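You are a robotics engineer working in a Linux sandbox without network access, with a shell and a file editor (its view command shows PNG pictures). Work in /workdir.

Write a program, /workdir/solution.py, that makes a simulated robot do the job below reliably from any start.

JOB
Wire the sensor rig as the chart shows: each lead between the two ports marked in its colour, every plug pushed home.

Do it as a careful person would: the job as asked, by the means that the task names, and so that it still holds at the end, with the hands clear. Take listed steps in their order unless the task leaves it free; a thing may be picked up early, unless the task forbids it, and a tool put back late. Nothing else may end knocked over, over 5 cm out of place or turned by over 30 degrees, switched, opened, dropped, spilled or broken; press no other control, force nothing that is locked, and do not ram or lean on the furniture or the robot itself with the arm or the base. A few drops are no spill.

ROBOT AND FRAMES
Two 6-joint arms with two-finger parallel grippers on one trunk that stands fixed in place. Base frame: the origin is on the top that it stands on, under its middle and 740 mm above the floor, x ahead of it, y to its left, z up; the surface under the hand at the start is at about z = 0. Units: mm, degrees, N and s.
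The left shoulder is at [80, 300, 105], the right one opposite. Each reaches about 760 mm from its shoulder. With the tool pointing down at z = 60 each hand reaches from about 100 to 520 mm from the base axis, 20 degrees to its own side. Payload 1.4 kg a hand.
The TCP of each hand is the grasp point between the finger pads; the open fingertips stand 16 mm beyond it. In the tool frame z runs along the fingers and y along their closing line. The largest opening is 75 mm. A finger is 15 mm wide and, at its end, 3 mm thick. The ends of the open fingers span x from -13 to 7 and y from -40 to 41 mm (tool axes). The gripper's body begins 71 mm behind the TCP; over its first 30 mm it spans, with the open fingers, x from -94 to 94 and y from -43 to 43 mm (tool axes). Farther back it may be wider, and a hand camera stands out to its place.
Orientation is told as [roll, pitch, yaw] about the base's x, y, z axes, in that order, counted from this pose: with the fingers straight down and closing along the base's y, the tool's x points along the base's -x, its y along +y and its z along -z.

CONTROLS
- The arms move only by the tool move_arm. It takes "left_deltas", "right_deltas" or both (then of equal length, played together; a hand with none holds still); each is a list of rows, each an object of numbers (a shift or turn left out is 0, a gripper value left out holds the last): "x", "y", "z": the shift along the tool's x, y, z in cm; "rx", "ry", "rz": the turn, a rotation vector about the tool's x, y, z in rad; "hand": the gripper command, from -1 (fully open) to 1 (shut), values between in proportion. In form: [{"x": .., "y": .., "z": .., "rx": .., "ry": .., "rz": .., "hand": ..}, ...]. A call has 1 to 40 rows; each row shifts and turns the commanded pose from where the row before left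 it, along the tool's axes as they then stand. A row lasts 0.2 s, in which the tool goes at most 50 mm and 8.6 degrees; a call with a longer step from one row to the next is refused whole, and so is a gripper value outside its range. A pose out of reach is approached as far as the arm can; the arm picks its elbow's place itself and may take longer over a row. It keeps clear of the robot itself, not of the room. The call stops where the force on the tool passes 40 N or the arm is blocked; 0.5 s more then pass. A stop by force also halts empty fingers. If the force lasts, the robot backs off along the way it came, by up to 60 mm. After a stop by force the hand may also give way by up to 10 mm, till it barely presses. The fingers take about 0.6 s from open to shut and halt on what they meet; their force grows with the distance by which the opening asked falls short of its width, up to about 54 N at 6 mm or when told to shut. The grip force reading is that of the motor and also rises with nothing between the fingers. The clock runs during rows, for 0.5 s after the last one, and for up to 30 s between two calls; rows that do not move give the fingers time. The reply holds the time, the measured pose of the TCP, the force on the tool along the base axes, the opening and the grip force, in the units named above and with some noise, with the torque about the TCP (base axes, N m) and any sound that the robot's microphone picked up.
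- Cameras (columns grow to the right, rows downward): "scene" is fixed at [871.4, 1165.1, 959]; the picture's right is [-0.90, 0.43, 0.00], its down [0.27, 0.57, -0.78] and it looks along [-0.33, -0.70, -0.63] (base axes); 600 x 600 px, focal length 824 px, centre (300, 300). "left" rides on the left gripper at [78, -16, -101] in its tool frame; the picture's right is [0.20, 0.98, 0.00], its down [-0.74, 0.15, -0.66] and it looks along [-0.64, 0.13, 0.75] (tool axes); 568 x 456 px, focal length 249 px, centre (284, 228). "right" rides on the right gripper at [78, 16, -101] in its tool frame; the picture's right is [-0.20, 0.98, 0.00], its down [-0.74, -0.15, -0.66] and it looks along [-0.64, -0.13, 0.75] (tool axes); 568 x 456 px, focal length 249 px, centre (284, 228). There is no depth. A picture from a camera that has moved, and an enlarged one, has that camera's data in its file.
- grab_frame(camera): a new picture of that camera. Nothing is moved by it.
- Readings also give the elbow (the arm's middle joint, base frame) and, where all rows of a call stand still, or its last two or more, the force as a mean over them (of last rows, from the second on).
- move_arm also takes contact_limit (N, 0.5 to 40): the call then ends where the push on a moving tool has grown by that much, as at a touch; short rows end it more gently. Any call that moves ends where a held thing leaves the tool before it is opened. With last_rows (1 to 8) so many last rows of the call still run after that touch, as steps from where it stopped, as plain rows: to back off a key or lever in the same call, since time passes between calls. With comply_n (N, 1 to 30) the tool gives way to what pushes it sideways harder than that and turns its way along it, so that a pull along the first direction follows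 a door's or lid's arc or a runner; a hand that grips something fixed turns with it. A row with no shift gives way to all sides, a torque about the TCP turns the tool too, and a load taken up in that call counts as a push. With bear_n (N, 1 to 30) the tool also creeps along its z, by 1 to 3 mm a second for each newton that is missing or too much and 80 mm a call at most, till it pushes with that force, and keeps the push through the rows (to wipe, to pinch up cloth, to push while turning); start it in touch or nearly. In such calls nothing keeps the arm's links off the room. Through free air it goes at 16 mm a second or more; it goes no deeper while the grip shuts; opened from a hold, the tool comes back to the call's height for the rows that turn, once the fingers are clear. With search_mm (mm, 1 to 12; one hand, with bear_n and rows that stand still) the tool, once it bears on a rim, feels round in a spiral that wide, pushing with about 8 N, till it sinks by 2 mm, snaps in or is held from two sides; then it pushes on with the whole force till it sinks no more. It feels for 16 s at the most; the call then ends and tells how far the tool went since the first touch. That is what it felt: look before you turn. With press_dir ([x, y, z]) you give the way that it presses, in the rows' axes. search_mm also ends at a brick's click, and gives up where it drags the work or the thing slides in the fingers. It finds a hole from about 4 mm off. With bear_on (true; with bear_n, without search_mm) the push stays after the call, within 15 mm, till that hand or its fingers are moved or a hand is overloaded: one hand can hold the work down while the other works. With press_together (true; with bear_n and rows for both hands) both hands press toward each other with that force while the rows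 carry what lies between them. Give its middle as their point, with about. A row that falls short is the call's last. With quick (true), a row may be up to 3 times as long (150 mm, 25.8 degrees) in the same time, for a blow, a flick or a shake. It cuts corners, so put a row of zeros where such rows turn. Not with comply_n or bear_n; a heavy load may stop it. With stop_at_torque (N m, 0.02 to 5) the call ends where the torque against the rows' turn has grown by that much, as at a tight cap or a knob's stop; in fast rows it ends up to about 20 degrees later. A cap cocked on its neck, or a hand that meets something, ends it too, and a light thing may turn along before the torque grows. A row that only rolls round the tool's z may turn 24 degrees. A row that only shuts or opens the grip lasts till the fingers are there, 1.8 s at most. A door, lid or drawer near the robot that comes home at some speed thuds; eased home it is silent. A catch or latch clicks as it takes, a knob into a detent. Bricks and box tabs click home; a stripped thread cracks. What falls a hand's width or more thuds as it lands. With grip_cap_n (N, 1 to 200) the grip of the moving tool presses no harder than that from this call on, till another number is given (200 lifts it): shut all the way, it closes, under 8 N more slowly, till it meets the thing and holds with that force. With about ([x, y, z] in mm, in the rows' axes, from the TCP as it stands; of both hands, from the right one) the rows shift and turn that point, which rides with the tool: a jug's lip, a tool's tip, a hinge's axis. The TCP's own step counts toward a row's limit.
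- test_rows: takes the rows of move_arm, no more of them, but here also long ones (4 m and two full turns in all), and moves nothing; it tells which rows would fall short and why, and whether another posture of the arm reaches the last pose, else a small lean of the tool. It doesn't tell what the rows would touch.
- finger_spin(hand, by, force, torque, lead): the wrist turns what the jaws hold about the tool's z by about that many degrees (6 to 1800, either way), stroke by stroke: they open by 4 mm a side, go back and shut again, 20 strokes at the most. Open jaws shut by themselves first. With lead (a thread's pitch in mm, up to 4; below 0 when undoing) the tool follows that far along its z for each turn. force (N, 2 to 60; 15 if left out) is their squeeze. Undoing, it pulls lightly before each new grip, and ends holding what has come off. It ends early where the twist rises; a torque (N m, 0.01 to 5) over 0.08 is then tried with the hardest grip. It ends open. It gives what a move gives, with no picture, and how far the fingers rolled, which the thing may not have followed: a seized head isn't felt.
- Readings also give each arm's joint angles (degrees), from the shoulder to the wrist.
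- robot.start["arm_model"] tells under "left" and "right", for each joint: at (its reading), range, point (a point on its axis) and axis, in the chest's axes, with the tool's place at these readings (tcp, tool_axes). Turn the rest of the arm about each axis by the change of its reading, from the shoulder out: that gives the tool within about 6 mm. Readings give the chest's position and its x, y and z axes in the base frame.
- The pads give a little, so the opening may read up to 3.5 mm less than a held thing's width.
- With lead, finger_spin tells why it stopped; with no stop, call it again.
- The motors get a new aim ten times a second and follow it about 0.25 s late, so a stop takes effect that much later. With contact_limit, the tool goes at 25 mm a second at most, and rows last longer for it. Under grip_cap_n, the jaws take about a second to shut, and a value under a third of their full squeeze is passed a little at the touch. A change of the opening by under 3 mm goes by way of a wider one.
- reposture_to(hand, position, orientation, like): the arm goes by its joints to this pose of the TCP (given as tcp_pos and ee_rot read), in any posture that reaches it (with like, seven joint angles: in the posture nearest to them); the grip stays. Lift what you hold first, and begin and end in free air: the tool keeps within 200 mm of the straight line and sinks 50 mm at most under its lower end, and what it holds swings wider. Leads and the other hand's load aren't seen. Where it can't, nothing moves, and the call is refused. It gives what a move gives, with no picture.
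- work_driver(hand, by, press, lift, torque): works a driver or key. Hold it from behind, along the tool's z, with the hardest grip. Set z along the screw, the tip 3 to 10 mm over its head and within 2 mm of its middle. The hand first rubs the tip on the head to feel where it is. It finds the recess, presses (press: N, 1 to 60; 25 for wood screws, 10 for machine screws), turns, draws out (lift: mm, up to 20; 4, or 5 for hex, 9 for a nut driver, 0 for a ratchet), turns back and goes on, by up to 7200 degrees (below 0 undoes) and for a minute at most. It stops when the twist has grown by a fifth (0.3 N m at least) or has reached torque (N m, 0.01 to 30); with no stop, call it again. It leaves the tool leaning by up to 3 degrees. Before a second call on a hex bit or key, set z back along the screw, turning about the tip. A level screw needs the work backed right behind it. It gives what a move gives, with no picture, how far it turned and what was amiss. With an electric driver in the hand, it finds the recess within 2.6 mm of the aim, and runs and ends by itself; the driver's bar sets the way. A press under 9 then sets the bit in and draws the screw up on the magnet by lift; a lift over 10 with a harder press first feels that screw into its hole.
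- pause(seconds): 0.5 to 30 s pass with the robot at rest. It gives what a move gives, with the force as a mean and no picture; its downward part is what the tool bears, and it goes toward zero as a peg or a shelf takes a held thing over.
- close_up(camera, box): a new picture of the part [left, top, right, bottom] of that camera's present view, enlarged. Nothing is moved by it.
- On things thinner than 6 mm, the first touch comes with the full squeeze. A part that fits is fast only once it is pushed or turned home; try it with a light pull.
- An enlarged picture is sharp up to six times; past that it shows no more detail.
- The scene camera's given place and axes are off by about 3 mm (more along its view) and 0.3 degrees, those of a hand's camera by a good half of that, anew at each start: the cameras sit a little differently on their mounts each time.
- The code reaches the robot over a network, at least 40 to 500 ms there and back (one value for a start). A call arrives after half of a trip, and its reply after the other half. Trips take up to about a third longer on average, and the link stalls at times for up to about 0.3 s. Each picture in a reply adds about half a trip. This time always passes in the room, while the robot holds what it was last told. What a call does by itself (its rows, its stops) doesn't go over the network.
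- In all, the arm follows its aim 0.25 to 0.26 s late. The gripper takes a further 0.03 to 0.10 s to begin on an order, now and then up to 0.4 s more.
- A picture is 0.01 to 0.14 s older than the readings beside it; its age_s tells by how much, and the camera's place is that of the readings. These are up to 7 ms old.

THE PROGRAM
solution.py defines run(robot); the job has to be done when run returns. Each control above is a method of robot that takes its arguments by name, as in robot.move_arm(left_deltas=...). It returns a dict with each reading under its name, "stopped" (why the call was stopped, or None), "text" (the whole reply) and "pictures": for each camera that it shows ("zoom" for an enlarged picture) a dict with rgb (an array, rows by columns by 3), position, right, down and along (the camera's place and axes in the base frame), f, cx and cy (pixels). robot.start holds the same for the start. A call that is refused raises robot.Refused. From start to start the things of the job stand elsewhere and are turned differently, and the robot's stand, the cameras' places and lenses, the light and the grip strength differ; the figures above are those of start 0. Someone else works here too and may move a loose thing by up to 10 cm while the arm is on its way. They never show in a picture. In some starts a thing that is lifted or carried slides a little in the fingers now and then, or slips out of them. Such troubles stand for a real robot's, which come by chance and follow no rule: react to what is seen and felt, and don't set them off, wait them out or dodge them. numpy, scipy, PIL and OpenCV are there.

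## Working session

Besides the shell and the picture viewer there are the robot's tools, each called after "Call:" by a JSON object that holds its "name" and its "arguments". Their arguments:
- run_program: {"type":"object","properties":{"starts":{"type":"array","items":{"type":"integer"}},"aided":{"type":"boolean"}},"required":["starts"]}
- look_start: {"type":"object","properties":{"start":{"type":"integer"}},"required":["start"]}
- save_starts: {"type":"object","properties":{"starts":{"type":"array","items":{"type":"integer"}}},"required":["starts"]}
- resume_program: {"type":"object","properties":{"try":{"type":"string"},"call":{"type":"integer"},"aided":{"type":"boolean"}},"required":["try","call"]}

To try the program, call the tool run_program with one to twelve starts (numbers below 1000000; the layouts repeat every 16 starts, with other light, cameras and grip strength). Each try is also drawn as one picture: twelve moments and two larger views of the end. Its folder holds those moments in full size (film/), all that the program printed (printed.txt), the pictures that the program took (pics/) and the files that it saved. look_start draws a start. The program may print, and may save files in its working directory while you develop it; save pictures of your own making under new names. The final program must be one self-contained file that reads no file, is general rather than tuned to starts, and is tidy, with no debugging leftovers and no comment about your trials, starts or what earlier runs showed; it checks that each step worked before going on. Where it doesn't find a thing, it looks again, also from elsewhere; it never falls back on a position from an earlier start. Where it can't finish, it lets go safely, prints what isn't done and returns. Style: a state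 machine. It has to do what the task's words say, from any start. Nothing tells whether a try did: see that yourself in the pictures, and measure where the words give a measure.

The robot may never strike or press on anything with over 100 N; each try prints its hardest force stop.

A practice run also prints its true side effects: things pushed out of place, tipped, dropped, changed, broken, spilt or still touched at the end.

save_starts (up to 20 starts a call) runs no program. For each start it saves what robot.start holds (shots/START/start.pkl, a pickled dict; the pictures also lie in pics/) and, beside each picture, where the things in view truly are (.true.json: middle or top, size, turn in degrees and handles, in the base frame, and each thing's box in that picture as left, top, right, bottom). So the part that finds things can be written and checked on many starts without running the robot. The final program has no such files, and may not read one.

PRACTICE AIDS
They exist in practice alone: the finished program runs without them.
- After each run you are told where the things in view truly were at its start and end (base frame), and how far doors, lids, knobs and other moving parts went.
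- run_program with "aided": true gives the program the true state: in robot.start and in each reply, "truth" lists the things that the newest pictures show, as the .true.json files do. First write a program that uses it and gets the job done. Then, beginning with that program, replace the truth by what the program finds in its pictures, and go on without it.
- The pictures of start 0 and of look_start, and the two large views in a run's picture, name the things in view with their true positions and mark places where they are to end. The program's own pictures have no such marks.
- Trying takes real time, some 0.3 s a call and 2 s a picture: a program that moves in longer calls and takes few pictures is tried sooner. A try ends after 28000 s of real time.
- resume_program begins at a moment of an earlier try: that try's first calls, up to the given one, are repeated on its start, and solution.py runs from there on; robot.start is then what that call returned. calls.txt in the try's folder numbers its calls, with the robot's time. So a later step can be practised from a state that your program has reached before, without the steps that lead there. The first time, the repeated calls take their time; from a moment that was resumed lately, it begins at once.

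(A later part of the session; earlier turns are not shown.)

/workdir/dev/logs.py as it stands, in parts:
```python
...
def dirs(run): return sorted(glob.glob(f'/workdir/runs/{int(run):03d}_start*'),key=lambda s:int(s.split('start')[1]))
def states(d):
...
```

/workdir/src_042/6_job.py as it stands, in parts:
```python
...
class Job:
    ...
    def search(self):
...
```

```bash
cd /workdir && cat src/2_view.py; cat dev/dbg.py; cat mk.sh
```

```text
# ------------------------------------------------------------------- pictures

class View:
    """A picture and the pose of its camera."""

    def __init__(self, rgb, pose, focal, centre):
        self.rgb, self.pose, self.focal, self.centre = rgb, pose, focal, np.asarray(centre, float)
        self.size = np.array(rgb.shape[1::-1])

    @cached_property
    def shades(self):
        return self.rgb.astype(np.float32)

    @cached_property
    def labels(self):
        """For each pixel BARE, a lead colour's label, or 0 where it is neither."""
        labels = BARE * wood_mask(self.rgb).astype(np.uint8)
        for colour, label in LABELS.items():
            labels[cv2.morphologyEx(paint_mask(self.rgb, colour), cv2.MORPH_OPEN, np.ones((2, 2))) > 0] = label
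        return labels

    def labels_at(self, points, spread):
        """The highest label within about `spread` of each point; 0 outside the picture."""
        seen = self.shows(points)
        if not seen.any():
            return np.zeros(seen.shape, np.uint8)
        size = 1 + 2 * int(spread * np.median(self.scale(points[seen])))
        columns, rows = np.moveaxis(np.round(self.project(points) * seen[..., None]).astype(int), -1, 0)
        return cv2.dilate(self.labels, np.ones((size, size), np.uint8))[rows, columns] * seen

    def moved(self, pose):
        return View(self.rgb, pose, self.focal, self.centre)

    def local(self, points):
        return (np.asarray(points, float) - self.pose[:3, 3]) @ self.pose[:3, :3]

    def project(self, points):
        p = self.local(points)
        return self.centre + self.focal * p[..., :2] / np.maximum(p[..., 2:], 1.0)

    def scale(self, points):
        """Pixels to the millimetre at these points."""
        return self.focal / np.maximum(self.local(points)[..., 2], 1.0)

    def shows(self, points, margin=0.0):
        u = self.project(points)
        inside = np.all((u >= margin) & (u <= self.size - 1 - margin), -1)
        return inside & (self.local(points)[..., 2] > 1.0)

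    def rays(self, pixels):
        u = (np.asarray(pixels, float) - self.centre) / self.focal
        return np.concatenate([u, np.ones_like(u[..., :1])], -1) @ self.pose[:3, :3].T

    def on_level(self, pixels, height):
        rays, origin = self.rays(pixels), self.pose[:3, 3]
        return origin + rays * ((height - origin[2]) / np.minimum(rays[..., 2:], -1e-3))

    def flat(self, plane, half, step, image=None):
        """The picture as it lies on the x-y plane of the pose `plane`, and the grid there."""
        xs, ys = (np.arange(-h, h + step / 2, step) for h in half)
        grid = apply(plane, np.stack([*np.meshgrid(xs, ys), np.zeros((len(ys), len(xs)))], -1))
        image = self.rgb if image is None else image
        blur = 0.4 * step * self.scale(plane[:3, 3])
        if 0.6 < blur < 10:
            image = cv2.GaussianBlur(image, (0, 0), blur)
        return cv2.remap(image, self.project(grid).astype(np.float32), None, cv2.INTER_LINEAR), grid


def camera_pose(picture):
    axes = np.array([picture["right"], picture["down"], picture["along"]], float).T
    return frame(Rotation.from_matrix(axes).as_matrix(), picture["position"])


def hsv(rgb):
    return cv2.split(cv2.cvtColor(rgb.astype(np.float32) / 255, cv2.COLOR_RGB2HSV))


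def wood_mask(rgb):
    hue, saturation, value = hsv(rgb)
    return (abs(hue - 36) < 14) & (abs(saturation - 0.47) < 0.2) & (abs(value - 0.6) < 0.38)


def white_balance(rgb):
    """Gains that take a camera's colour cast off the wooden table."""
    wood = wood_mask(rgb)
    if wood.mean() < 0.03:
        return np.ones(3)
    gains = WOOD / np.median(rgb[wood] / rgb[wood][:, :1], 0)
    return gains / gains.max()


def paint_mask(rgb, colour, leeway=0.0):
    middle, tolerance, least = PAINTS[colour]
    hue, saturation, value = hsv(rgb)
    mask = (abs(wrap(hue - middle)) < tolerance + leeway) & (saturation > least) & (saturation * value > 0.06)
    return mask.astype(np.uint8)


def paint_map(rgb, colour, leeway=0.0):
    """The paint as 1 and the rest as 0, but UNSURE where it is too dark to tell."""
    return np.where(paint_mask(rgb, colour, leeway), 1, UNSURE * (rgb.max(2) < 22)).astype(np.float32)


def peaks(image, least, apart):
    """Sub-pixel places (column, row) and heights of an image's peaks, highest first."""
    tallest = cv2.dilate(image, np.ones((2 * apart + 1,) * 2, np.uint8))
    rows, cols = np.nonzero(((image >= tallest) & (image > least))[1:-1, 1:-1])
    found = []
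    for r, c in sorted(zip(rows + 1, cols + 1), key=lambda at: -image[at]):
        if all(max(abs(c - u[0]), abs(r - u[1])) > apart for u, _ in found):
            shift = [0.5 * (a - b) / min(a + b - 2 * m, -1e-6)
                     for a, m, b in (image[r, c - 1:c + 2], image[r - 1:r + 2, c])]
            found.append((np.array([c, r]) + shift, float(image[r, c])))
    return found


def at_pixels(image, pixels):
    pixels = np.asarray(pixels, np.float32)
    rows = pixels.reshape(len(pixels) if pixels.ndim > 2 else 1, -1, 2)
    values = cv2.remap(np.asarray(image, np.float32), rows, None, cv2.INTER_LINEAR)
    return values.reshape(pixels.shape[:-1] + image.shape[2:])


# ---------------------------------------------------------- the rig, the chart

def rig_guesses(view):
    """Rough poses of the rig, from its red amplifier and its teal camera beside it."""
    image, grid = view.flat(frame(p=(300, 200, TOP / 2)), (600, 600), 4.0)
    middles = {}
    for colour in ("red", "teal"):
        mask = cv2.morphologyEx(paint_mask(image, colour), cv2.MORPH_CLOSE, np.ones((3, 3)))
        mask = cv2.morphologyEx(mask, cv2.MORPH_OPEN, np.ones((5, 5)))
        _, _, stats, centres = cv2.connectedComponentsWithStats(mask)
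        middles[colour] = [at_pixels(grid, c) for c, s in zip(centres[1:], stats[1:])
                           if 2000 < 16 * s[4] < 16000]
    for red, teal in product(middles["red"], middles["teal"]):
        if 75 < np.linalg.norm(teal - red) < 145:
            between_them = (AMPLIFIER.mean(0) + CAMERA_B.mean(0)) / 2
            yield placed(euler("Z", azimuth(teal - red)), between_them, (red + teal) / 2)


def port_patterns(kind, step, blur):
    """What a port looks like from above: a hole, black or glaring, in a thin white rim."""
    half = np.array(kind.rim) / 2
    x, y = np.meshgrid(*(np.arange(-n, n + 1) * step for n in np.round((half + 2.0) / step)))
    outside = np.maximum(abs(x) - half[0], abs(y) - half[1]) if kind is USB else np.hypot(x, y) - half[0]
    width = np.hypot(0.3, blur)
    rim = 0.2 / width * np.exp(-0.5 * (outside / width) ** 2)
    return [(rim + depth * np.tanh(outside / width)).astype(np.float32) for depth in (0.1, -0.08)]


def port_sightings(view, port, reach):
    """Places near where the port should be that look like it, each with its likeness."""
    step, kind = 0.25, PORT_KINDS[port]
    if not view.shows(PORTS[port], -reach * view.scale(PORTS[port])):
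        return []
    patterns = port_patterns(kind, step, 0.7 / view.scale(PORTS[port]))
    half = (np.array(patterns[0].shape[::-1]) - 1) / 2 * step + reach
    image, _ = view.flat(frame(p=PORTS[port]), half, step, view.rgb.min(2))
    likeness = np.max([cv2.matchTemplate(image.astype(np.float32), pattern, cv2.TM_CCOEFF_NORMED)
                       for pattern in patterns], 0)
    return [(PORTS[port] + [*(u * step - reach), 0], score) for u, score in peaks(likeness, 0.5, 8)[:3]]


def find_ports(view, reach):
    """The pixels of those ports that agree on one small shift, turn and scale of the rig."""
    seen = [(port, place, score) for port in range(len(PORTS))
            for place, score in port_sightings(view, port, reach)]
    if len(seen) < 3:
        return {}
    ports, places, scores = (np.array(column) for column in zip(*seen))
    model, found = PORTS[ports, :2] @ [1, 1j], places[:, :2] @ [1, 1j]
    slack, best, best_score = 1.0 + 0.12 * reach, {}, 0.0
    for a, b in product(range(len(seen)), repeat=2):
        if ports[a] >= ports[b]:
            continue
        factor = (found[b] - found[a]) / (model[b] - model[a])
        misses = abs(found[a] + factor * (model - model[a]) - found)
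        agreeing = {ports[i]: i for i in np.argsort(scores) if misses[i] < slack}
        score = sum(scores[i] - 0.3 * misses[i] / slack for i in agreeing.values())
        if abs(factor - 1) < 0.15 and len(agreeing) >= 3 and score > best_score:
            best, best_score = agreeing, score
    return {int(port): view.project(places[i]) for port, i in best.items()}


def refit_camera(view, pixels, freedom=20.0):
    """The view with its camera moved so that the ports fall on their pixels."""
    points, seen = PORTS[list(pixels)], np.array(list(pixels.values()))

    def misses(x):
        off = (view.moved(view.pose @ nudge(x)).project(points) - seen) / view.scale(points)[:, None]
        return np.r_[off.ravel() / 0.3, x[:3] / freedom, x[3:] / (0.1 * freedom)]

    return view.moved(view.pose @ nudge(least_squares(misses, np.zeros(6), loss="soft_l1").x))


def chart_pose(x):
    """The pose of the sheet's middle for its x, y, azimuth and a change of lean and height."""
    x, y, facing, lean, rise = np.moveaxis(np.asarray(x, float), -1, 0)
    height = CHART_HALF[1] * np.sin(np.radians(CHART_LEAN + lean)) + rise
    return frame(euler("ZX", facing, CHART_LEAN + lean), np.stack([x, y, height], -1))


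def chart_marks(view):
    """The pixels of round, coloured marks in white rims that stand behind the rig."""
    image, grid = view.flat(chart_pose(CHART_GUESS), CHART_HALF + (230, 60), 1.0)
    whiteness = image.min(2).astype(np.float32)
    ring = heading(np.arange(0, 360, 15))[:, :2]
    marks = []
    for colour in LEAD_COLOURS:
        mask = cv2.morphologyEx(paint_mask(image, colour), cv2.MORPH_CLOSE, np.ones((2, 2)))
        depth = cv2.GaussianBlur(cv2.distanceTransform(mask, cv2.DIST_L2, 5), (0, 0), 1.0)
        for u, radius in peaks(depth, 2.4, 8)[:80]:
            profile = at_pixels(whiteness, u + np.arange(radius, 2.2 * radius + 2, 0.5)[:, None, None] * ring)
            if radius < 9 and np.percentile(profile.max(0), 20) - at_pixels(whiteness, u) > 25:
                marks.append(view.project(at_pixels(grid, u)))
    return np.array(marks)


def find_chart(view):
    """The pose of the sheet whose drawn ports fall on the marks in the view, or None."""
    marks = chart_marks(view)
    if len(marks) < 7:
        return None

    def offsets(x):
        sheets = chart_pose(x)
        points = CHART_PORTS @ np.swapaxes(sheets[..., :3, :3], -1, -2) + sheets[..., None, :3, 3]
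        every = (view.project(points)[..., None, :] - marks) / view.scale(points)[..., None, None]
        nearest = np.argmin(np.sum(every ** 2, -1), -1)
        return np.take_along_axis(every, nearest[..., None, None], -2)[..., 0, :]

    trials = CHART_GUESS + np.array(list(product(range(-210, 211, 10), range(-60, 81, 10), range(-24, 25, 6), [0], [0])))
    scores = np.minimum(np.linalg.norm(offsets(trials), axis=-1), 20).sum(-1)
    fits = [least_squares(lambda x: np.r_[offsets(x).ravel(), x[3:] / 3], trial, loss="arctan", f_scale=5.0, max_nfev=20)
            for trial in trials[np.argsort(scores)[:6]]]
    best = min(fits, key=lambda fit: fit.cost).x
    return chart_pose(best) if np.sum(np.linalg.norm(offsets(best), axis=-1) < 3.0) >= 8 else None


def read_chart(view, sheet):
    """The two ports that are marked in each colour, or None if the view doesn't show them all."""
    wiring = {}
    for port, place in enumerate(apply(sheet, CHART_PORTS)):
        patch, _ = view.flat(frame(sheet[:3, :3], place), (2, 2), 0.5)
        hue, saturation, value = (part.item() for part in hsv(patch.mean((0, 1), keepdims=True)))
        miss, colour = min((abs(wrap(hue - PAINTS[c][0])) / PAINTS[c][1], c) for c in LEAD_COLOURS)
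        if miss > 1.3 or saturation < 0.6 * PAINTS[colour][2] or value < 0.2:
            return None
        wiring.setdefault(colour, []).append(port)
    paired = all(len(ports) == 2 and PORT_KINDS[ports[0]] is PORT_KINDS[ports[1]] for ports in wiring.values())
    return wiring if paired else None

# ======================= development wrapper (never part of the final file)
import pickle, os, time, traceback, json
np.set_printoptions(precision=1, suppress=True, linewidth=200)
CFG = json.load(open('/workdir/dev/cfg.json'))
START = os.path.basename(os.getcwd()).split('start')[-1]
CFG.update(CFG.get('by', {}).get(START, {}))
class Proxy:
    def __init__(s, robot, n=0):
        s._r, s.n, s.t, s.truth, s.Refused = robot, n, 0, None, robot.Refused
        s.start = robot.start
    def __getattr__(s, name):
        def f(**kw):
            s.n += 1
            r = getattr(s._r, name)(**kw); s.t = r.get('time_s', s.t)
            if r.get('truth'): s.truth = r['truth']
            if r.get('heard'): log('  heard', r['heard'])
            if r.get('stopped'): log('  STOPPED', r['stopped'].split('; the commanded')[0].replace('stopped in ', '').replace(' (left hand)', ''))
            for k in r:
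                if 'out of reach' in k: log('  SHORT', k, r[k])
            return r
        return f
LOG = open('log.txt', 'w'); PX = None; JOB = None; NV = [0]; MOVES = []
def log(*a):
    LOG.write(f'[{PX.n:4d} {PX.t:6.1f}] ' + ' '.join(f'{x:.2f}' if isinstance(x, float) else str(x) for x in a) + '\n'); LOG.flush()
def pp(T): return f'{T[:3,3]} az {azimuth(T[:3,0]):.0f} el {np.degrees(np.arcsin(T[2,0])):.0f} roll {np.degrees(np.arcsin(T[2,1])):.0f}'
def truth_near(T):
    if not PX.truth: return ''
    c = apply(T, [(JOB.kind.tip - 10) / 2, 0, 0]); B = JOB.arm.base()
    things = PX.truth['things'] if isinstance(PX.truth, dict) else PX.truth
    ts = [t for t in things if t['name'] == JOB.colour + ' plug' and 'centre' in t]
    if not ts: return 'T none'
    t = min(ts, key=lambda t: np.linalg.norm(apply(B, t['centre']) - c))
    return f"T dz {c[2] - t['centre'][2]:.1f} dxy {(c - apply(B, t['centre']))[:2].round()} tilt {np.degrees(np.arccos(-T[2, 0])):.1f}/{t.get('tilt')}"
def wrapf(owner, name, after):
    f = owner[name] if isinstance(owner, dict) else getattr(owner, name)
    def g(*a, **k):
        t = time.process_time(); r = f(*a, **k); after(r, time.process_time() - t, *a, **k); return r
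    if isinstance(owner, dict): owner[name] = g
    else: setattr(owner, name, g)
def save_view(v, dt, eyes, cam, *a):
    v.n = PX.n; os.makedirs('v', exist_ok=True); A = eyes.arm
    if cam != 'scene' and JOB.held is not None: log('    drift', A.tool()[:3, 3] - A.tool(A.chain.inverse(A.read))[:3, 3])
    pickle.dump(dict(png=cv2.imencode('.png', v.rgb, [cv2.IMWRITE_PNG_COMPRESSION, 1])[1], pose=v.pose, focal=v.focal, centre=v.centre, cam=cam, tool=A.tool(), q=A.q, opening=A.opening,
                     colour=JOB.colour, port=JOB.port, held=JOB.held, standing=dict(JOB.room.standing), chart=JOB.room.chart, base=A.base(), truth=PX.truth), open(f'v/{PX.n:04d}.pkl', 'wb'))
wrapf(Eyes, 'look', save_view); wrapf(Eyes, 'look_at', save_view)
G = globals()
wrapf(G, 'fit_loose_plug', lambda r, dt, v, m, k, *a: log(f'  loose v{v.n} q {r.quality:.2f}', pp(r.pose), f'({dt:.1f}s)', truth_near(r.pose)))
wrapf(G, 'fit_held_plug', lambda r, dt, v, m, k, *a: log(f'  held v{v.n} q {r.quality:.2f} phi {plug_angle(a[1]):.0f}>{plug_angle(r.pose):.1f} c', r.pose[:3, 3], 'tip', apply(r.pose, tip_of(k)), 'o', JOB.arm.opening, f'({dt:.1f}s)', truth_near(JOB.arm.tool() @ r.pose)))
wrapf(G, 'fit_standing_plug', lambda r, dt, v, m, p: log(f'  stands v{v.n} port {p} q {r.quality:.2f}', r.pose[:3, 3] - seated(p)[:3, 3]))
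wrapf(G, 'thick_spots', lambda r, dt, v, m, k: log(f'  spots v{v.n}', [p[:2].round().astype(int).tolist() for p in r][:8]))
wrapf(G, 'find_ports', lambda r, dt, v, reach: log(f'  ports {len(r)} reach {reach} miss', np.round(max([np.linalg.norm(v.on_level(u, TOP) - PORTS[p]) for p, u in r.items()] or [0]), 1), f'({dt:.1f}s)'))
wrapf(G, 'read_chart', lambda r, dt, v, g: log('  chart', r, pp(g)))
wrapf(G, 'port_sightings', lambda r, dt, v, p, reach: (JOB.held is not None or reach == 2) and log('  port', [(np.round(a - PORTS[p], 1)[:2].tolist(), round(b, 2)) for a, b in r]))
wrapf(Arm, 'learn', lambda r, dt, a, v, px: log('  learn', a.errors.round(2).tolist(), f'({dt:.1f}s)'))
wrapf(Room, 'grasp', lambda r, dt, *a: log('  grasp', r and (pp(r.pose), r.opening, round(r.cost), r.usable).__repr__(), f'({dt:.1f}s)'))
wrapf(Room, 'stroke', lambda r, dt, *a: log('  stroke', r and ((*WALLS[r.site][:2], WALLS[r.site][3]), round(np.degrees(np.arcsin(r.poses[-1][2, 0]))), round(np.linalg.norm(r.tip - PINCH)), pp(r.poses[0])).__repr__(), f'({dt:.1f}s)'))
wrapf(Room, 'lay_down', lambda r, dt, *a: log('  laydown', None if r is None else pp(r), f'({dt:.1f}s)'))
def after_follow(r, dt, A, path, step=ROW_STEP, rest=0, lean=0.0, opening=None):
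    T, W = A.tool(), A.tool(path[-1]); MOVES.append((PX.n, np.array(path), A.trim.copy(), np.array(lean), A.q.copy(), r, rest))
    extra = '' if JOB.held is None else f"tip {apply(T @ JOB.held, tip_of(JOB.kind))}"
    log('    move', pp(W), 'err', T[:3, 3] - W[:3, 3], f'{separation(T, W)[1]:.1f}deg', 'LEAN' if np.any(lean) else '', 'o', A.opening, extra)
wrapf(Arm, 'follow', after_follow)
SHOTS = []
def stroke_shot(r, dt, A, path, step=ROW_STEP, rest=0, lean=0.0, opening=None):
    if not (CFG.get('shots') and np.any(lean) and JOB.tether is not None and len(SHOTS) < CFG['shots']): return
    q = A.q; ims = []
    for cam, rad in (('left', 42), ('scene', 130)):
        v = JOB.eyes.look_at(cam, apply(A.tool(), (2, 0, 16)), rad); im = np.clip(255 * (v.rgb / 255.) ** 0.6, 0, 255).astype(np.uint8)
        ims.append(cv2.resize(im, (240, 192 if cam == 'left' else 240), interpolation=cv2.INTER_AREA))
    A.q = q; im = np.vstack(ims); cv2.putText(im, f'{PX.n} o{A.opening}', (4, 14), 0, 0.5, (255, 255, 0), 1); SHOTS.append(im)
    cv2.imwrite('shots.png', np.hstack(SHOTS)[..., ::-1])
wrapf(Arm, 'follow', stroke_shot)
for nm in ('seek', 'press'): wrapf(Arm, nm, lambda r, dt, A, *a, nm=nm: log('    ' + nm, a, r, 'tip', apply(A.tool() @ JOB.held, tip_of(JOB.kind)) - PORTS[JOB.port]))
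wrapf(Arm, 'grip', lambda r, dt, A, o, cap=None: log('    grip', o, cap, '->', A.opening))
def snapshot(job, name):
    d = lambda o, skip: {k: v for k, v in o.__dict__.items() if k not in skip and not callable(v)}
    os.makedirs('st', exist_ok=True)
    pickle.dump(dict(state=name, job=d(job, ('robot', 'arm', 'eyes', 'room', 'sounds')), arm=d(job.arm, ('robot', 'sounds', 'chain')), eyes=d(job.eyes, ('robot', 'arm', 'first')), room=d(job.room, ('arm',))), open(f'st/{PX.n:04d}.pkl', 'wb'))
def run(robot):
    global PX, JOB
    cv2.setNumThreads(1)
    PX = Proxy(robot); res = None
    if 'arm_model' not in robot.start or CFG.get('resume'):
        res = CFG['resume']; PX.start = pickle.load(open(f'/workdir/{res[0]}/start.pkl', 'rb')); PX.n = res[1]
    pickle.dump(dict(PX.start), open('start.pkl', 'wb'))
    JOB = job = Job(PX); state = job.prepare
    if res:
        k = max(int(f[:4]) for f in os.listdir(f'/workdir/{res[0]}/st') if int(f[:4]) <= res[1])
        S = pickle.load(open(f'/workdir/{res[0]}/st/{k:04d}.pkl', 'rb'))
        for key, o in dict(job=job, arm=job.arm, eyes=job.eyes, room=job.room).items(): o.__dict__.update(S[key])
        if k != res[1]: job.arm.note(robot.start); job.arm.aim, job.arm.goal = job.arm.read, job.arm.q
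        state = getattr(job, CFG.get('state') or S['state'])
    G.update(CFG.get('set', {}))
    log(os.getcwd())
    if CFG.get('exp'):
        try: exec(open('/workdir/dev/' + CFG['exp']).read(), dict(G, job=job, arm=job.arm, robot=PX, PX=PX))
        except Exception: print(traceback.format_exc()[-900:])
        return
    t0 = time.time(); seq = []; n0 = len(job.room.standing); tt = None
    try:
        while state is not None:
            name = state.__name__; snapshot(job, name); tt = PX.t if tt is None or tt == 0 else tt
            log('STATE', name, job.colour, job.port); seq.append(name if name != 'choose' else '|')
            if name == 'choose' and CFG.get('only'): job.wiring = {c: job.wiring[c] for c in CFG['only']}
            if name == 'search' and job.tether is not None and job.colour in CFG.get('hoist', []): CFG['hoist'].remove(job.colour); state = job.hoist; continue
            if name == 'choose' and CFG.get('survey') and job.room.standing and len(job.room.standing) % CFG['survey'] == 0:
                try:
                    for sl in (-60, 0, 60):
                        job.arm.grip(75.) if sl == -60 else None
                        if job.visit((0, -10, 70), distance=380, slew=sl, tilt=-25, lowest=215): log('  survey', sl, PX.n + 1, pp(job.arm.tool())); job.eyes.look('left')
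                except Blocked: log('survey blocked')
            if name == 'choose' and CFG.get('film', True) and job.room.standing:
                v = job.eyes.look_at('scene', np.array([0, -30., 0]), 300); cv2.imwrite(f'film_{PX.n:04d}.jpg', v.rgb[..., ::-1])
            if name == CFG.get('stop') or len(job.room.standing) - n0 >= CFG.get('plugs', 99) and name == 'choose' and job.open_ports() or PX.t - tt > CFG.get('time', 1e9): break
            state = job.step(state)
    except Exception:
        log(traceback.format_exc()); print(traceback.format_exc()[-700:])
    try:
        if state is not None and job.held is None and CFG.get('inspect', True): log('STATE last_inspect x x'); job.inspect()
    except Exception: log(traceback.format_exc())
    pickle.dump(MOVES, open('moves.pkl', 'wb'))
    print(f'plugs {len(job.room.standing)} popped {job.popped()} rounds {sum(job.rounds.values())} sim {PX.t:.0f}s real {time.time() - t0:.0f}s cpu {time.process_time():.0f}s')
#!/bin/bash
# mk.sh '<json cfg>'  : development build ;  mk.sh final : the final file
cd /workdir
if [ "$1" = final ]; then cat src/[0-9]*.py > solution.py; else echo "${1:-{\}}" > dev/cfg.json; cat src/[0-9]*.py dev/dbg.py > solution.py; fi
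python3 -m py_compile solution.py && echo built
```

```bash
cd /workdir && sed -n 268,318p src/3_plug.py; cat dev/hb.py; cat dev/hv.py; ls; ls dev; df -h . | tail -1
```

```text
    ends = (rims(tip - 0.2, metal * (1.0 if flat else 0.5), middle, flat) + rims(end, body, sides, flat)
            + rims(-end, body, (-0.7, -0.6, 0.6, 0.68, 0.76, 0.84), flat) + rims(-end, body, middle, flat)
            + rims(-BODY / 2 - SLEEVE, (2.4, 2.4), middle, False))
    return np.array(ends + flanks((tip - 2, tip - 0.5 * kind.tip), [metal[0]] * 2, metal[1])
                    + flanks((13, 8), [body[0] + 0.3] * 2, body[1] - 1.3) + flanks((-19, -24), (3.1, 2.4), 0)
                    + [np.linspace((-12, 0, body[1]), (10, 0, body[1]), 6)])


def fit_held_plug(view, mask, kind, tool, expected, spread):
    """The held plug's pose in the tool's frame, from the edges of its parts.

    It may differ from the expected pose by about `spread`: in its angle, and with its tip across
    the line of sight, along it and toward a finger.  The quality is how much of it shows the paint.
    """
    narrow = on_edge(expected)
    roll = frame(euler("X", 90.0 * narrow))
    expected, camera = expected @ invert(roll), apply(invert(tool), view.pose[:3, 3])
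    edges = plug_edges(kind, narrow) * [1, 1, np.sign(apply(invert(expected), camera)[2])]
    middle, ahead = view.project(apply(tool @ expected, [(0, 0, 0), (5, 0, 0)]))
    along, scale = unit(ahead - middle), view.scale(apply(tool, PINCH))
    nose = np.array([BODY / 2, 0, 0])
    sight = unit(apply(expected, nose) - camera)
    moves = np.array([unit(np.cross([0, 1, 0], sight)), sight, [0, 1, 0]])

    def poses_of(x):
        return placed(euler("Y", x[:, 0]) @ expected[:3, :3], nose, apply(expected, nose) + x[:, 1:] @ moves)

    def judge(x, blur):
        poses = poses_of(x)
        world = tool @ poses
        pixels = view.project(np.einsum("nij,kmj->knmi", world[:, :3, :3], edges, optimize=True) + world[:, None, :3, 3])
        before = np.sum((camera - poses[:, :3, 3]) * poses[:, :3, 0], -1)[:, None, None]
        tip, front, rear = (np.where(shows, pixels[far], pixels[far - 1]) for shows, far in (
            (before > tip_of(kind)[0], 1), (before > BODY / 2, 3), (before < -BODY / 2, 5)))
        ends, sides = contrast(view, along, blur), contrast(view, along[::-1] * [1, -1], blur)
        soft, step = cv2.GaussianBlur(mask, (0, 0), blur), 2 * blur * along
        terms = [(10, ends, tip), (10, ends, front), (8, ends, rear), (8, ends, pixels[6]), (10, ends, pixels[8]),
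                 (8, soft, front - step), (-8, soft, front + step), (4, soft, rear + step), (-4, soft, rear - step),
                 (6, soft, pixels[16])] + [(5, sides, flank) for flank in pixels[10:16]]
        strays = np.c_[x[:, 0], ((poses - expected) @ [*tip_of(kind), 1])[:, :3] @ moves.T] / spread
        return (sum(weight * at_pixels(image, places).mean(-1) for weight, image, places in terms)
                - 0.5 * np.sum(strays ** 2, -1)), at_pixels(mask, pixels[16]).mean(-1)

    random = np.random.default_rng(0)
    x = random.normal(size=(8000, 4)) * (1.2 * spread + np.array([0, 1, 1, 0]) * spread[0] * kind.tip / 90)
    for blur, kept in ((1.0, 150), (0.6, 80), (0.35, 40), (0.22, 25), (0.16, 15)):
        scores, paint = judge(x, max(blur * scale, 0.8))
        top = np.argsort(-scores)[:kept]
        pose, quality = poses_of(x[top[:10]].mean(0, keepdims=True))[0], paint[top[0]]
        x = x[random.choice(top, 2500)] + random.normal(size=(2500, 4)) * blur * [3, 0.6, 2.5, 0.5]
    return Fit(pose @ roll, quality)
"""benchmark of the held fit: hb.py build | hb.py [tag]"""
from vw import *
import re
from logs import *
def truth_of(d,T,kind):
    t=d['truth']; t=t['things'] if isinstance(t,dict) else t
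    c=apply(T,[(kind.tip-10)/2,0,0]); ts=[x for x in t if x['name']==d['colour']+' plug' and 'centre' in x]
    if not ts: return None
    x=min(ts,key=lambda x:np.linalg.norm(apply(d['base'],x['centre'])-c))
    return x if np.linalg.norm(apply(d['base'],x['centre'])-c)<28 else None
if sys.argv[1]=='build':
    L=[]
    for run in sys.argv[2:]:
        for dd in dirs(run):
            seen=[]
            for s in states(dd):
                if s['name'] not in('turn','line_up'): continue
                m=re.search(r'held v(\d+) q (\S+) phi \S+>(\S+)',s['text'])
                if not m: continue
                key=f"{run}_{dd.split('start')[1]}"; v=load(key,int(m[1])); d=v.d; kind=PORT_KINDS[d['port']]
                x=truth_of(d,d['tool']@d['held'],kind)
                if x is None or d['opening']<5: continue
                el=np.degrees(np.arcsin(d['tool'][2,0])); sig=(s['name'],d['colour'],d['port'],round((x['tilt']-el)/4))
                if sig in seen[-3:]: continue
                seen.append(sig); L.append(dict(key=key,n=int(m[1]),state=s['name'],colour=d['colour'],tilt=x['tilt'],z=x['centre'][2],el=el,logged=float(m[3])))
    pickle.dump(L,open('hb.pkl','wb')); print(len(L)); sys.exit()
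L=pickle.load(open('hb.pkl','rb'))[::int(os.environ.get('SKIP',1))]
cv2.setNumThreads(1)
def one(e):
    v=load(e['key'],e['n']); d=v.d; kind=PORT_KINDS[d['port']]
    exp=frame(euler('YX',22-90,90*(abs(d['held'][1,1])<0.7)),(-2,0,14))
    f=fit_held_plug(v,paint_map(v.rgb,d['colour'],10),kind,d['tool'],exp,np.array(SPREAD))
    T=d['tool']@f.pose
    return dict(e,pose=f.pose,q=f.quality,et=np.degrees(np.arccos(-T[2,0]))-e['tilt'],dz=apply(T,[(kind.tip-10)/2,0,0])[2]-e['z'])
SPREAD=eval(os.environ.get('SPREAD','(18,6,5,1)'))
if __name__=='__main__':
    from multiprocessing import Pool
    R=Pool(2).map(one,L); pickle.dump(R,open(f'hb_{sys.argv[1]}.pkl','wb'))
    for st in('turn','line_up'):
        for c in LEAD_COLOURS:
            r=[x for x in R if x['colour']==c and x['state']==st]
            if not r: continue
            et=np.array([x['et'] for x in r]); dz=np.array([x['dz'] for x in r])
            print(f"{st:8s}{c:7s} n {len(r):3d} tilt err med {np.median(et):5.1f} mad {np.median(abs(et-np.median(et))):4.1f} >10: {np.sum(abs(et)>10):2d} | dz med {np.median(dz):5.1f} mad {np.median(abs(dz-np.median(dz))):4.1f} >4: {np.sum(abs(dz)>4)}")
from vw import *
import re
from logs import states
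ims=[];labels=[]
for a in sys.argv[3:]:
    run,ns=a.split(':')
    for n in map(int,ns.split(',')):
        v=load(run,n); d=v.d; kind=PORT_KINDS[d['port']]; im=v.rgb.copy()
        f=fit_held_plug(v,paint_map(v.rgb,d['colour'],10),kind,d['tool'],d['held'],np.array((5,3,2,.7)))
        T=d['tool']@f.pose; draw(im,v,T,kind)
        cv2.circle(im,tuple(v.project(PORTS[d['port']]).astype(int)),3,(0,255,0),1)
        ims.append(im); labels.append(f'{run}:{n} {plug_angle(f.pose):.0f} {f.pose[:3,3].round()}')
sheet(ims,int(sys.argv[1]),labels=labels,h=int(sys.argv[2]))
__pycache__
b.sh
dev
kin.py
mk.sh
mont.py
pics
runs
shots
solution.py
src
src_029
src_030
src_031
src_033
src_040
src_042
start0
v
T0.png
an.py
cfg.json
dbg.py
e.py
e1.py
e2.py
e3.py
e4.py
e5.py
e6.py
e7.py
ed.py
exp_sweep.py
gen_cal.py
hb.pkl
hb.py
hb_a.pkl
hd.py
hv.py
hz.py
kin.py
lg.sh
lib.py
lib2.py
logs.py
pf.py
pk.py
pp.py
probe.py
pu.py
pushes.py
rig0.pkl
rigs.pkl
sm.sh
snap.py
stats.py
t1.py
t_a.py
t_base.py
t_cal.py
t_cal2.py
t_chart.py
t_d.py
t_f.py
t_h.py
t_k.py
t_m.py
t_o.py
t_p.py
t_plug.py
t_q.py
t_q2.py
t_r.py
t_reach.py
t_rig.py
t_s.py
vw.py
x1.py
x2.py
x3.py
x4.py
/dev/vda        252G  8.1G   74G  10% /
```

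```bash
cd /workdir/dev && cat logs.py pk.py vw.py; ls ../runs | tail -8
```

```text
import sys,re,glob,collections,numpy as np
def dirs(run): return sorted(glob.glob(f'/workdir/runs/{int(run):03d}_start*'),key=lambda s:int(s.split('start')[1]))
def states(d):
    S=[]
    for l in open(d+'/log.txt'):
        m=re.match(r'\[\s*(\d+)\s+([\d.]+)\] (.*)',l)
        if not m: continue
        r=re.sub(r'\s+',' ',m[3]).replace('[ ','[').replace(' ]',']').strip()
        if r.startswith('STATE'): S.append(dict(name=r.split()[1],colour=r.split()[2],port=r.split()[3],n=int(m[1]),t=float(m[2]),text=''))
        elif S: S[-1]['text']+=r+'\n'
    return S
import re, sys, glob, numpy as np
rows = []
for run in sys.argv[1:]:
  for d in sorted(glob.glob(f'/workdir/runs/{int(run):03d}_start*')):
    L = open(d + '/log.txt').read().split('\n'); tag = f"{run}_{d.split('start')[-1]}"
    idx = [i for i, l in enumerate(L) if 'STATE' in l]
    for a, i in enumerate(idx):
        if 'STATE pick' not in L[i]: continue
        seg = L[i:idx[a + 1]] if a + 1 < len(idx) else L[i:]
        g = [k for k, l in enumerate(seg) if re.search(r'grip 0.00 60.00', l)]
        if not g: continue
        m = re.search(r'el (\S+) roll (\S+) err \[\s*(\S+)\s+(\S+)\s+(\S+)\s*\]', seg[g[0] - 1])
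        if not m: continue
        o = float(seg[g[0]].split('->')[1]); h = [re.search(r'phi \S+>(\S+) c \[\s*(\S+)\s+(\S+)\s+(\S+)\s*\]', l) for l in seg if ' held v' in l]
        nxt = [L[j].split('STATE ')[1].split()[0] for j in idx[a + 1:a + 4]]
        colour = L[i].split()[-2]; n = int(L[i][1:5])
        phi, cx, cz = (float(h[0][1]), float(h[0][2]), float(h[0][4])) if h else (np.nan,) * 3
        th = None
        if nxt[:1] == ['turn'] and a + 2 < len(idx):
            th = [re.search(r'q (\S+) phi \S+>(\S+) c \[\s*(\S+)\s+(\S+)\s+(\S+)\s*\]', l) for l in L[idx[a + 1]:idx[a + 2]] if ' held v' in l]
            th = th and tuple(round(float(th[0][k])) for k in (2, 3, 5))
        rows.append((float(m[5]), tag, n, colour, o, float(m[1]), phi, cx - 12 * np.sin(np.radians(phi)), cz - 12 * np.cos(np.radians(phi)), nxt[:2], th))
rows.sort(key=lambda r: r[0])
for lo, hi in ((-9, 1), (1, 2), (2, 3), (3, 4), (4, 5), (5, 6.5), (6.5, 8), (8, 30)):
    R = [r for r in rows if lo <= r[0] < hi]; T = [r for r in R if r[9][0] == 'turn']
    print(f'err {lo}..{hi}: n {len(R)} empty {sum(r[9][0] == "search" for r in R)} turns {len(T)} ok {sum(r[9][1:] == ["line_up"] for r in T)} lost {sum(r[9][1:] in (["back_off"], ["lost"]) for r in T)} pivot z {np.nanmean([r[8] for r in R]):.1f} sd {np.nanstd([r[8] for r in R]):.1f}')
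T = [r for r in rows if r[9][0] == 'turn']
for k, name, bins in ((8, 'pivot z', (0, 10, 12, 14, 16, 18, 40)), (7, 'pivot x', (-30, -7, -5, -3, -1, 1, 20)), (6, 'phi', (0, 75, 83, 90, 110))):
    for lo, hi in zip(bins, bins[1:]):
        R = [r for r in T if lo <= r[k] < hi]; print(f'{name} {lo}..{hi}: turns {len(R)} ok {sum(r[9][1:] == ["line_up"] for r in R)} lost {sum(r[9][1:] in (["back_off"], ["lost"]) for r in R)}')
print('failed turns'); [print(r[1], r[2], r[3], f'err {r[0]} o {r[4]} phi {r[6]:.0f} pivot {r[7]:.0f},{r[8]:.0f}', r[9][1:], r[10]) for r in T if r[9][1:] != ['line_up']]
for c in ('red', 'green', 'yellow', 'orange', 'blue', 'purple'):
    A = np.array([r[10] for r in T if r[3] == c and r[10]]); print(c, len(A), np.percentile(A, [10, 50, 90], axis=0).T.round().tolist())
"""helpers: load the program's source and saved views"""
import glob, pickle, os, sys, cv2, numpy as np
np.set_printoptions(precision=2, suppress=True, linewidth=200)
exec(''.join(open(f).read() for f in sorted(glob.glob('/workdir/src/[0-9]*.py'))))
def rd(run):
    if os.path.isdir(run): return run
    a, b = run.split('_'); return f'/workdir/runs/{int(a):03d}_start{b}'
def load(run, n):
    d = pickle.load(open(f'{rd(run)}/v/{n:04d}.pkl', 'rb'))
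    v = View(cv2.imdecode(d['png'], 1), d['pose'], d['focal'], d['centre']); v.d = d; v.n = n
    return v
def numbers(run): return sorted(int(os.path.basename(f)[:4]) for f in glob.glob(rd(run) + '/v/*.pkl'))
def sheet(ims, cols, out='/workdir/v/a.png', labels=None, h=None):
    if h: ims = [cv2.resize(i, None, fx=h / i.shape[0], fy=h / i.shape[0], interpolation=cv2.INTER_AREA) for i in ims]
    H = max(i.shape[0] for i in ims); W = max(i.shape[1] for i in ims); rows = (len(ims) + cols - 1) // cols
    M = np.zeros((rows * H, cols * W, 3), np.uint8)
    for k, i in enumerate(ims):
        i = np.ascontiguousarray(i if i.ndim == 3 else cv2.cvtColor(i, cv2.COLOR_GRAY2RGB))
        if labels: cv2.putText(i, str(labels[k]), (4, 14), 0, 0.5, (0, 0, 0), 3); cv2.putText(i, str(labels[k]), (4, 14), 0, 0.5, (255, 255, 0), 1)
        M[k // cols * H:k // cols * H + i.shape[0], k % cols * W:k % cols * W + i.shape[1]] = i
    cv2.imwrite(out, M[..., ::-1])
def draw(im, v, pose, kind, col=(255, 255, 255)):
    for part in PARTS[kind]:
        hull = cv2.convexHull((v.project(apply(pose, part)) * 16).astype(np.int32)); cv2.polylines(im, [hull], True, col, 1, cv2.LINE_AA, 4)
    t = v.project(apply(pose, [[15, 0, 0], tip_of(kind)])) * 16; cv2.line(im, tuple(t[0].astype(int)), tuple(t[1].astype(int)), col, 1, cv2.LINE_AA, 4)
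if __name__ == '__main__':
    # vw.py cols height run:n,n,n run:n-m ...
    cols, h = int(sys.argv[1]), int(sys.argv[2]); ims, labels = [], []
    for a in sys.argv[3:]:
        run, ns = a.split(':'); al = numbers(run)
        for part in ns.split(','):
            sel = [n for n in al if int(part.split('-')[0]) <= n <= int(part.split('-')[-1])]
            for n in sel:
                v = load(run, n); im = v.rgb.copy(); ims.append(im); labels.append(f'{run}:{n}')
    sheet(ims, cols, labels=labels, h=h)
042_start0
042_start1
042_start2
042_start4
042_start5
042_start7
042_start8
042_start9
```

```bash
cd /workdir/dev && cat > tu.py <<'E'
"""sequences of strokes for each pick"""
from logs import *
for run in sys.argv[1:]:
    for d in dirs(run):
        seq=[]; S=states(d)
        for i,s in enumerate(S):
            if s['name']=='turn':
                st=re.search(r'stroke \(\((\S+), (\S+), (\S+)\)',s['text']); h=re.search(r'held v(\d+) q (\S+) phi \S+>(\S+) .* o (\S+).*?(tilt \S+)?$',s['text'],re.M)
                seq.append((s['n'],s['colour']+s['port'],st and f"{st[1]},{st[2]}",h and f"v{h[1]} q{h[2]} {float(h[3]):.0f} o{float(h[4]):.0f} {h[5]}"))
            elif seq and s['name'] not in ('line_up',) or seq and S[i+1:] and S[i+1]['name']!='turn':
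                if len(seq)>1 or s['name']!='line_up': print(d[-11:].strip('/').replace('start',''),seq[0][0],seq[0][1],' | '.join(f'{a[2]}: {a[3]}' for a in seq),'->',s['name'])
                seq=[]
E
python3 tu.py 40 42
```

```text
040_0 518 purple0 153,-78: v539 q1.00 29 o16 tilt 38.3/38 | 175,-74: v556 q0.83 15 o16 tilt 24.9/8 -> line_up
040_1 199 yellow7 -153,-66: None -> back_off
040_1 218 yellow7 -153,-78: v236 q1.00 -12 o10 tilt 10.9/41 -> lay_down
040_1 439 blue6 -153,-66: v458 q1.00 26 o16 tilt 29.4/28 | -175,-74: v473 q0.50 2 o16 tilt 2.3/3 -> line_up
040_1 502 blue3 -153,-66: v522 q1.00 29 o16 tilt 31.9/31 | -175,-74: None -> back_off
040_1 542 blue3 -153,-78: None -> back_off
040_1 563 blue3 -175,-74: v581 q1.00 56 o16 tilt 54.0/55 | -153,-78: v599 q1.00 33 o16 tilt 34.8/34 -> line_up
040_3 258 yellow1 -153,-78: None -> back_off
040_3 422 blue3 -149,72: v440 q1.00 37 o16 tilt 21.0/21 | -175,-74: v455 q1.00 4 o16 tilt 5.6/7 -> line_up
040_3 536 purple0 149,72: None -> back_off
040_4 421 blue6 -153,-78: None -> back_off
040_4 518 blue3 -153,-78: v536 q1.00 28 o16 tilt 34.4/32 | -175,-74: v552 q1.00 58 o16 tilt 60.5/63 | -153,-78: v567 q1.00 24 o16 tilt 30.3/28 -> line_up
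040_5 419 blue3 -149,72: None -> back_off
040_5 608 purple0 -153,-66: v628 q1.00 30 o8 tilt 38.9/43 | -175,-74: v649 q1.00 46 o9 tilt 56.4/60 -> lay_down
040_5 662 purple0 -153,-78: None -> back_off
040_8 87 red8 -149,72: None -> back_off
040_8 255 green4 153,-66: v270 q0.19 14 o13 tilt 23.3/12 -> lost
040_8 285 green4 153,-66: v300 q1.00 -21 o13 tilt 12.7/13 -> lay_down
040_8 349 green4 175,-10: v363 q1.00 36 o13 tilt 44.1/57 -> lay_down
040_8 379 green4 -153,-78: v397 q1.00 47 o13 tilt 56.3/10 -> lay_down
040_8 485 yellow7 -153,-66: None -> back_off
040_9 270 orange5 153,-66: None -> back_off
040_9 465 purple10 153,-66: v480 q1.00 29 o16 tilt 37.9/37 -> lay_down
040_9 496 purple10 153,-66: None -> back_off
042_4 98 blue3 -153,-78: v119 q1.00 44 o8 tilt 48.1/66 | -175,-74: v131 q1.00 44 o9 tilt 46.6/65 | -175,-74: v142 q1.00 44 o9 tilt 47.0/65 | -175,-74: v154 q1.00 43 o9 tilt 45.5/65 | -175,-10: v169 q1.00 25 o8 tilt 15.3/53 -> line_up
042_4 184 blue3 -175,-10: v197 q1.00 51 o9 tilt 40.6/56 | -175,-10: v208 q1.00 7 o9 tilt 3.6/56 -> line_up
042_8 83 red8 -153,-66: v100 q1.00 31 o10 tilt 39.6/43 | -175,-74: v115 q1.00 31 o10 tilt 40.0/44 -> line_up
042_9 146 purple0 149,72: v162 q0.29 16 o16 tilt 24.9/27 -> lost
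```

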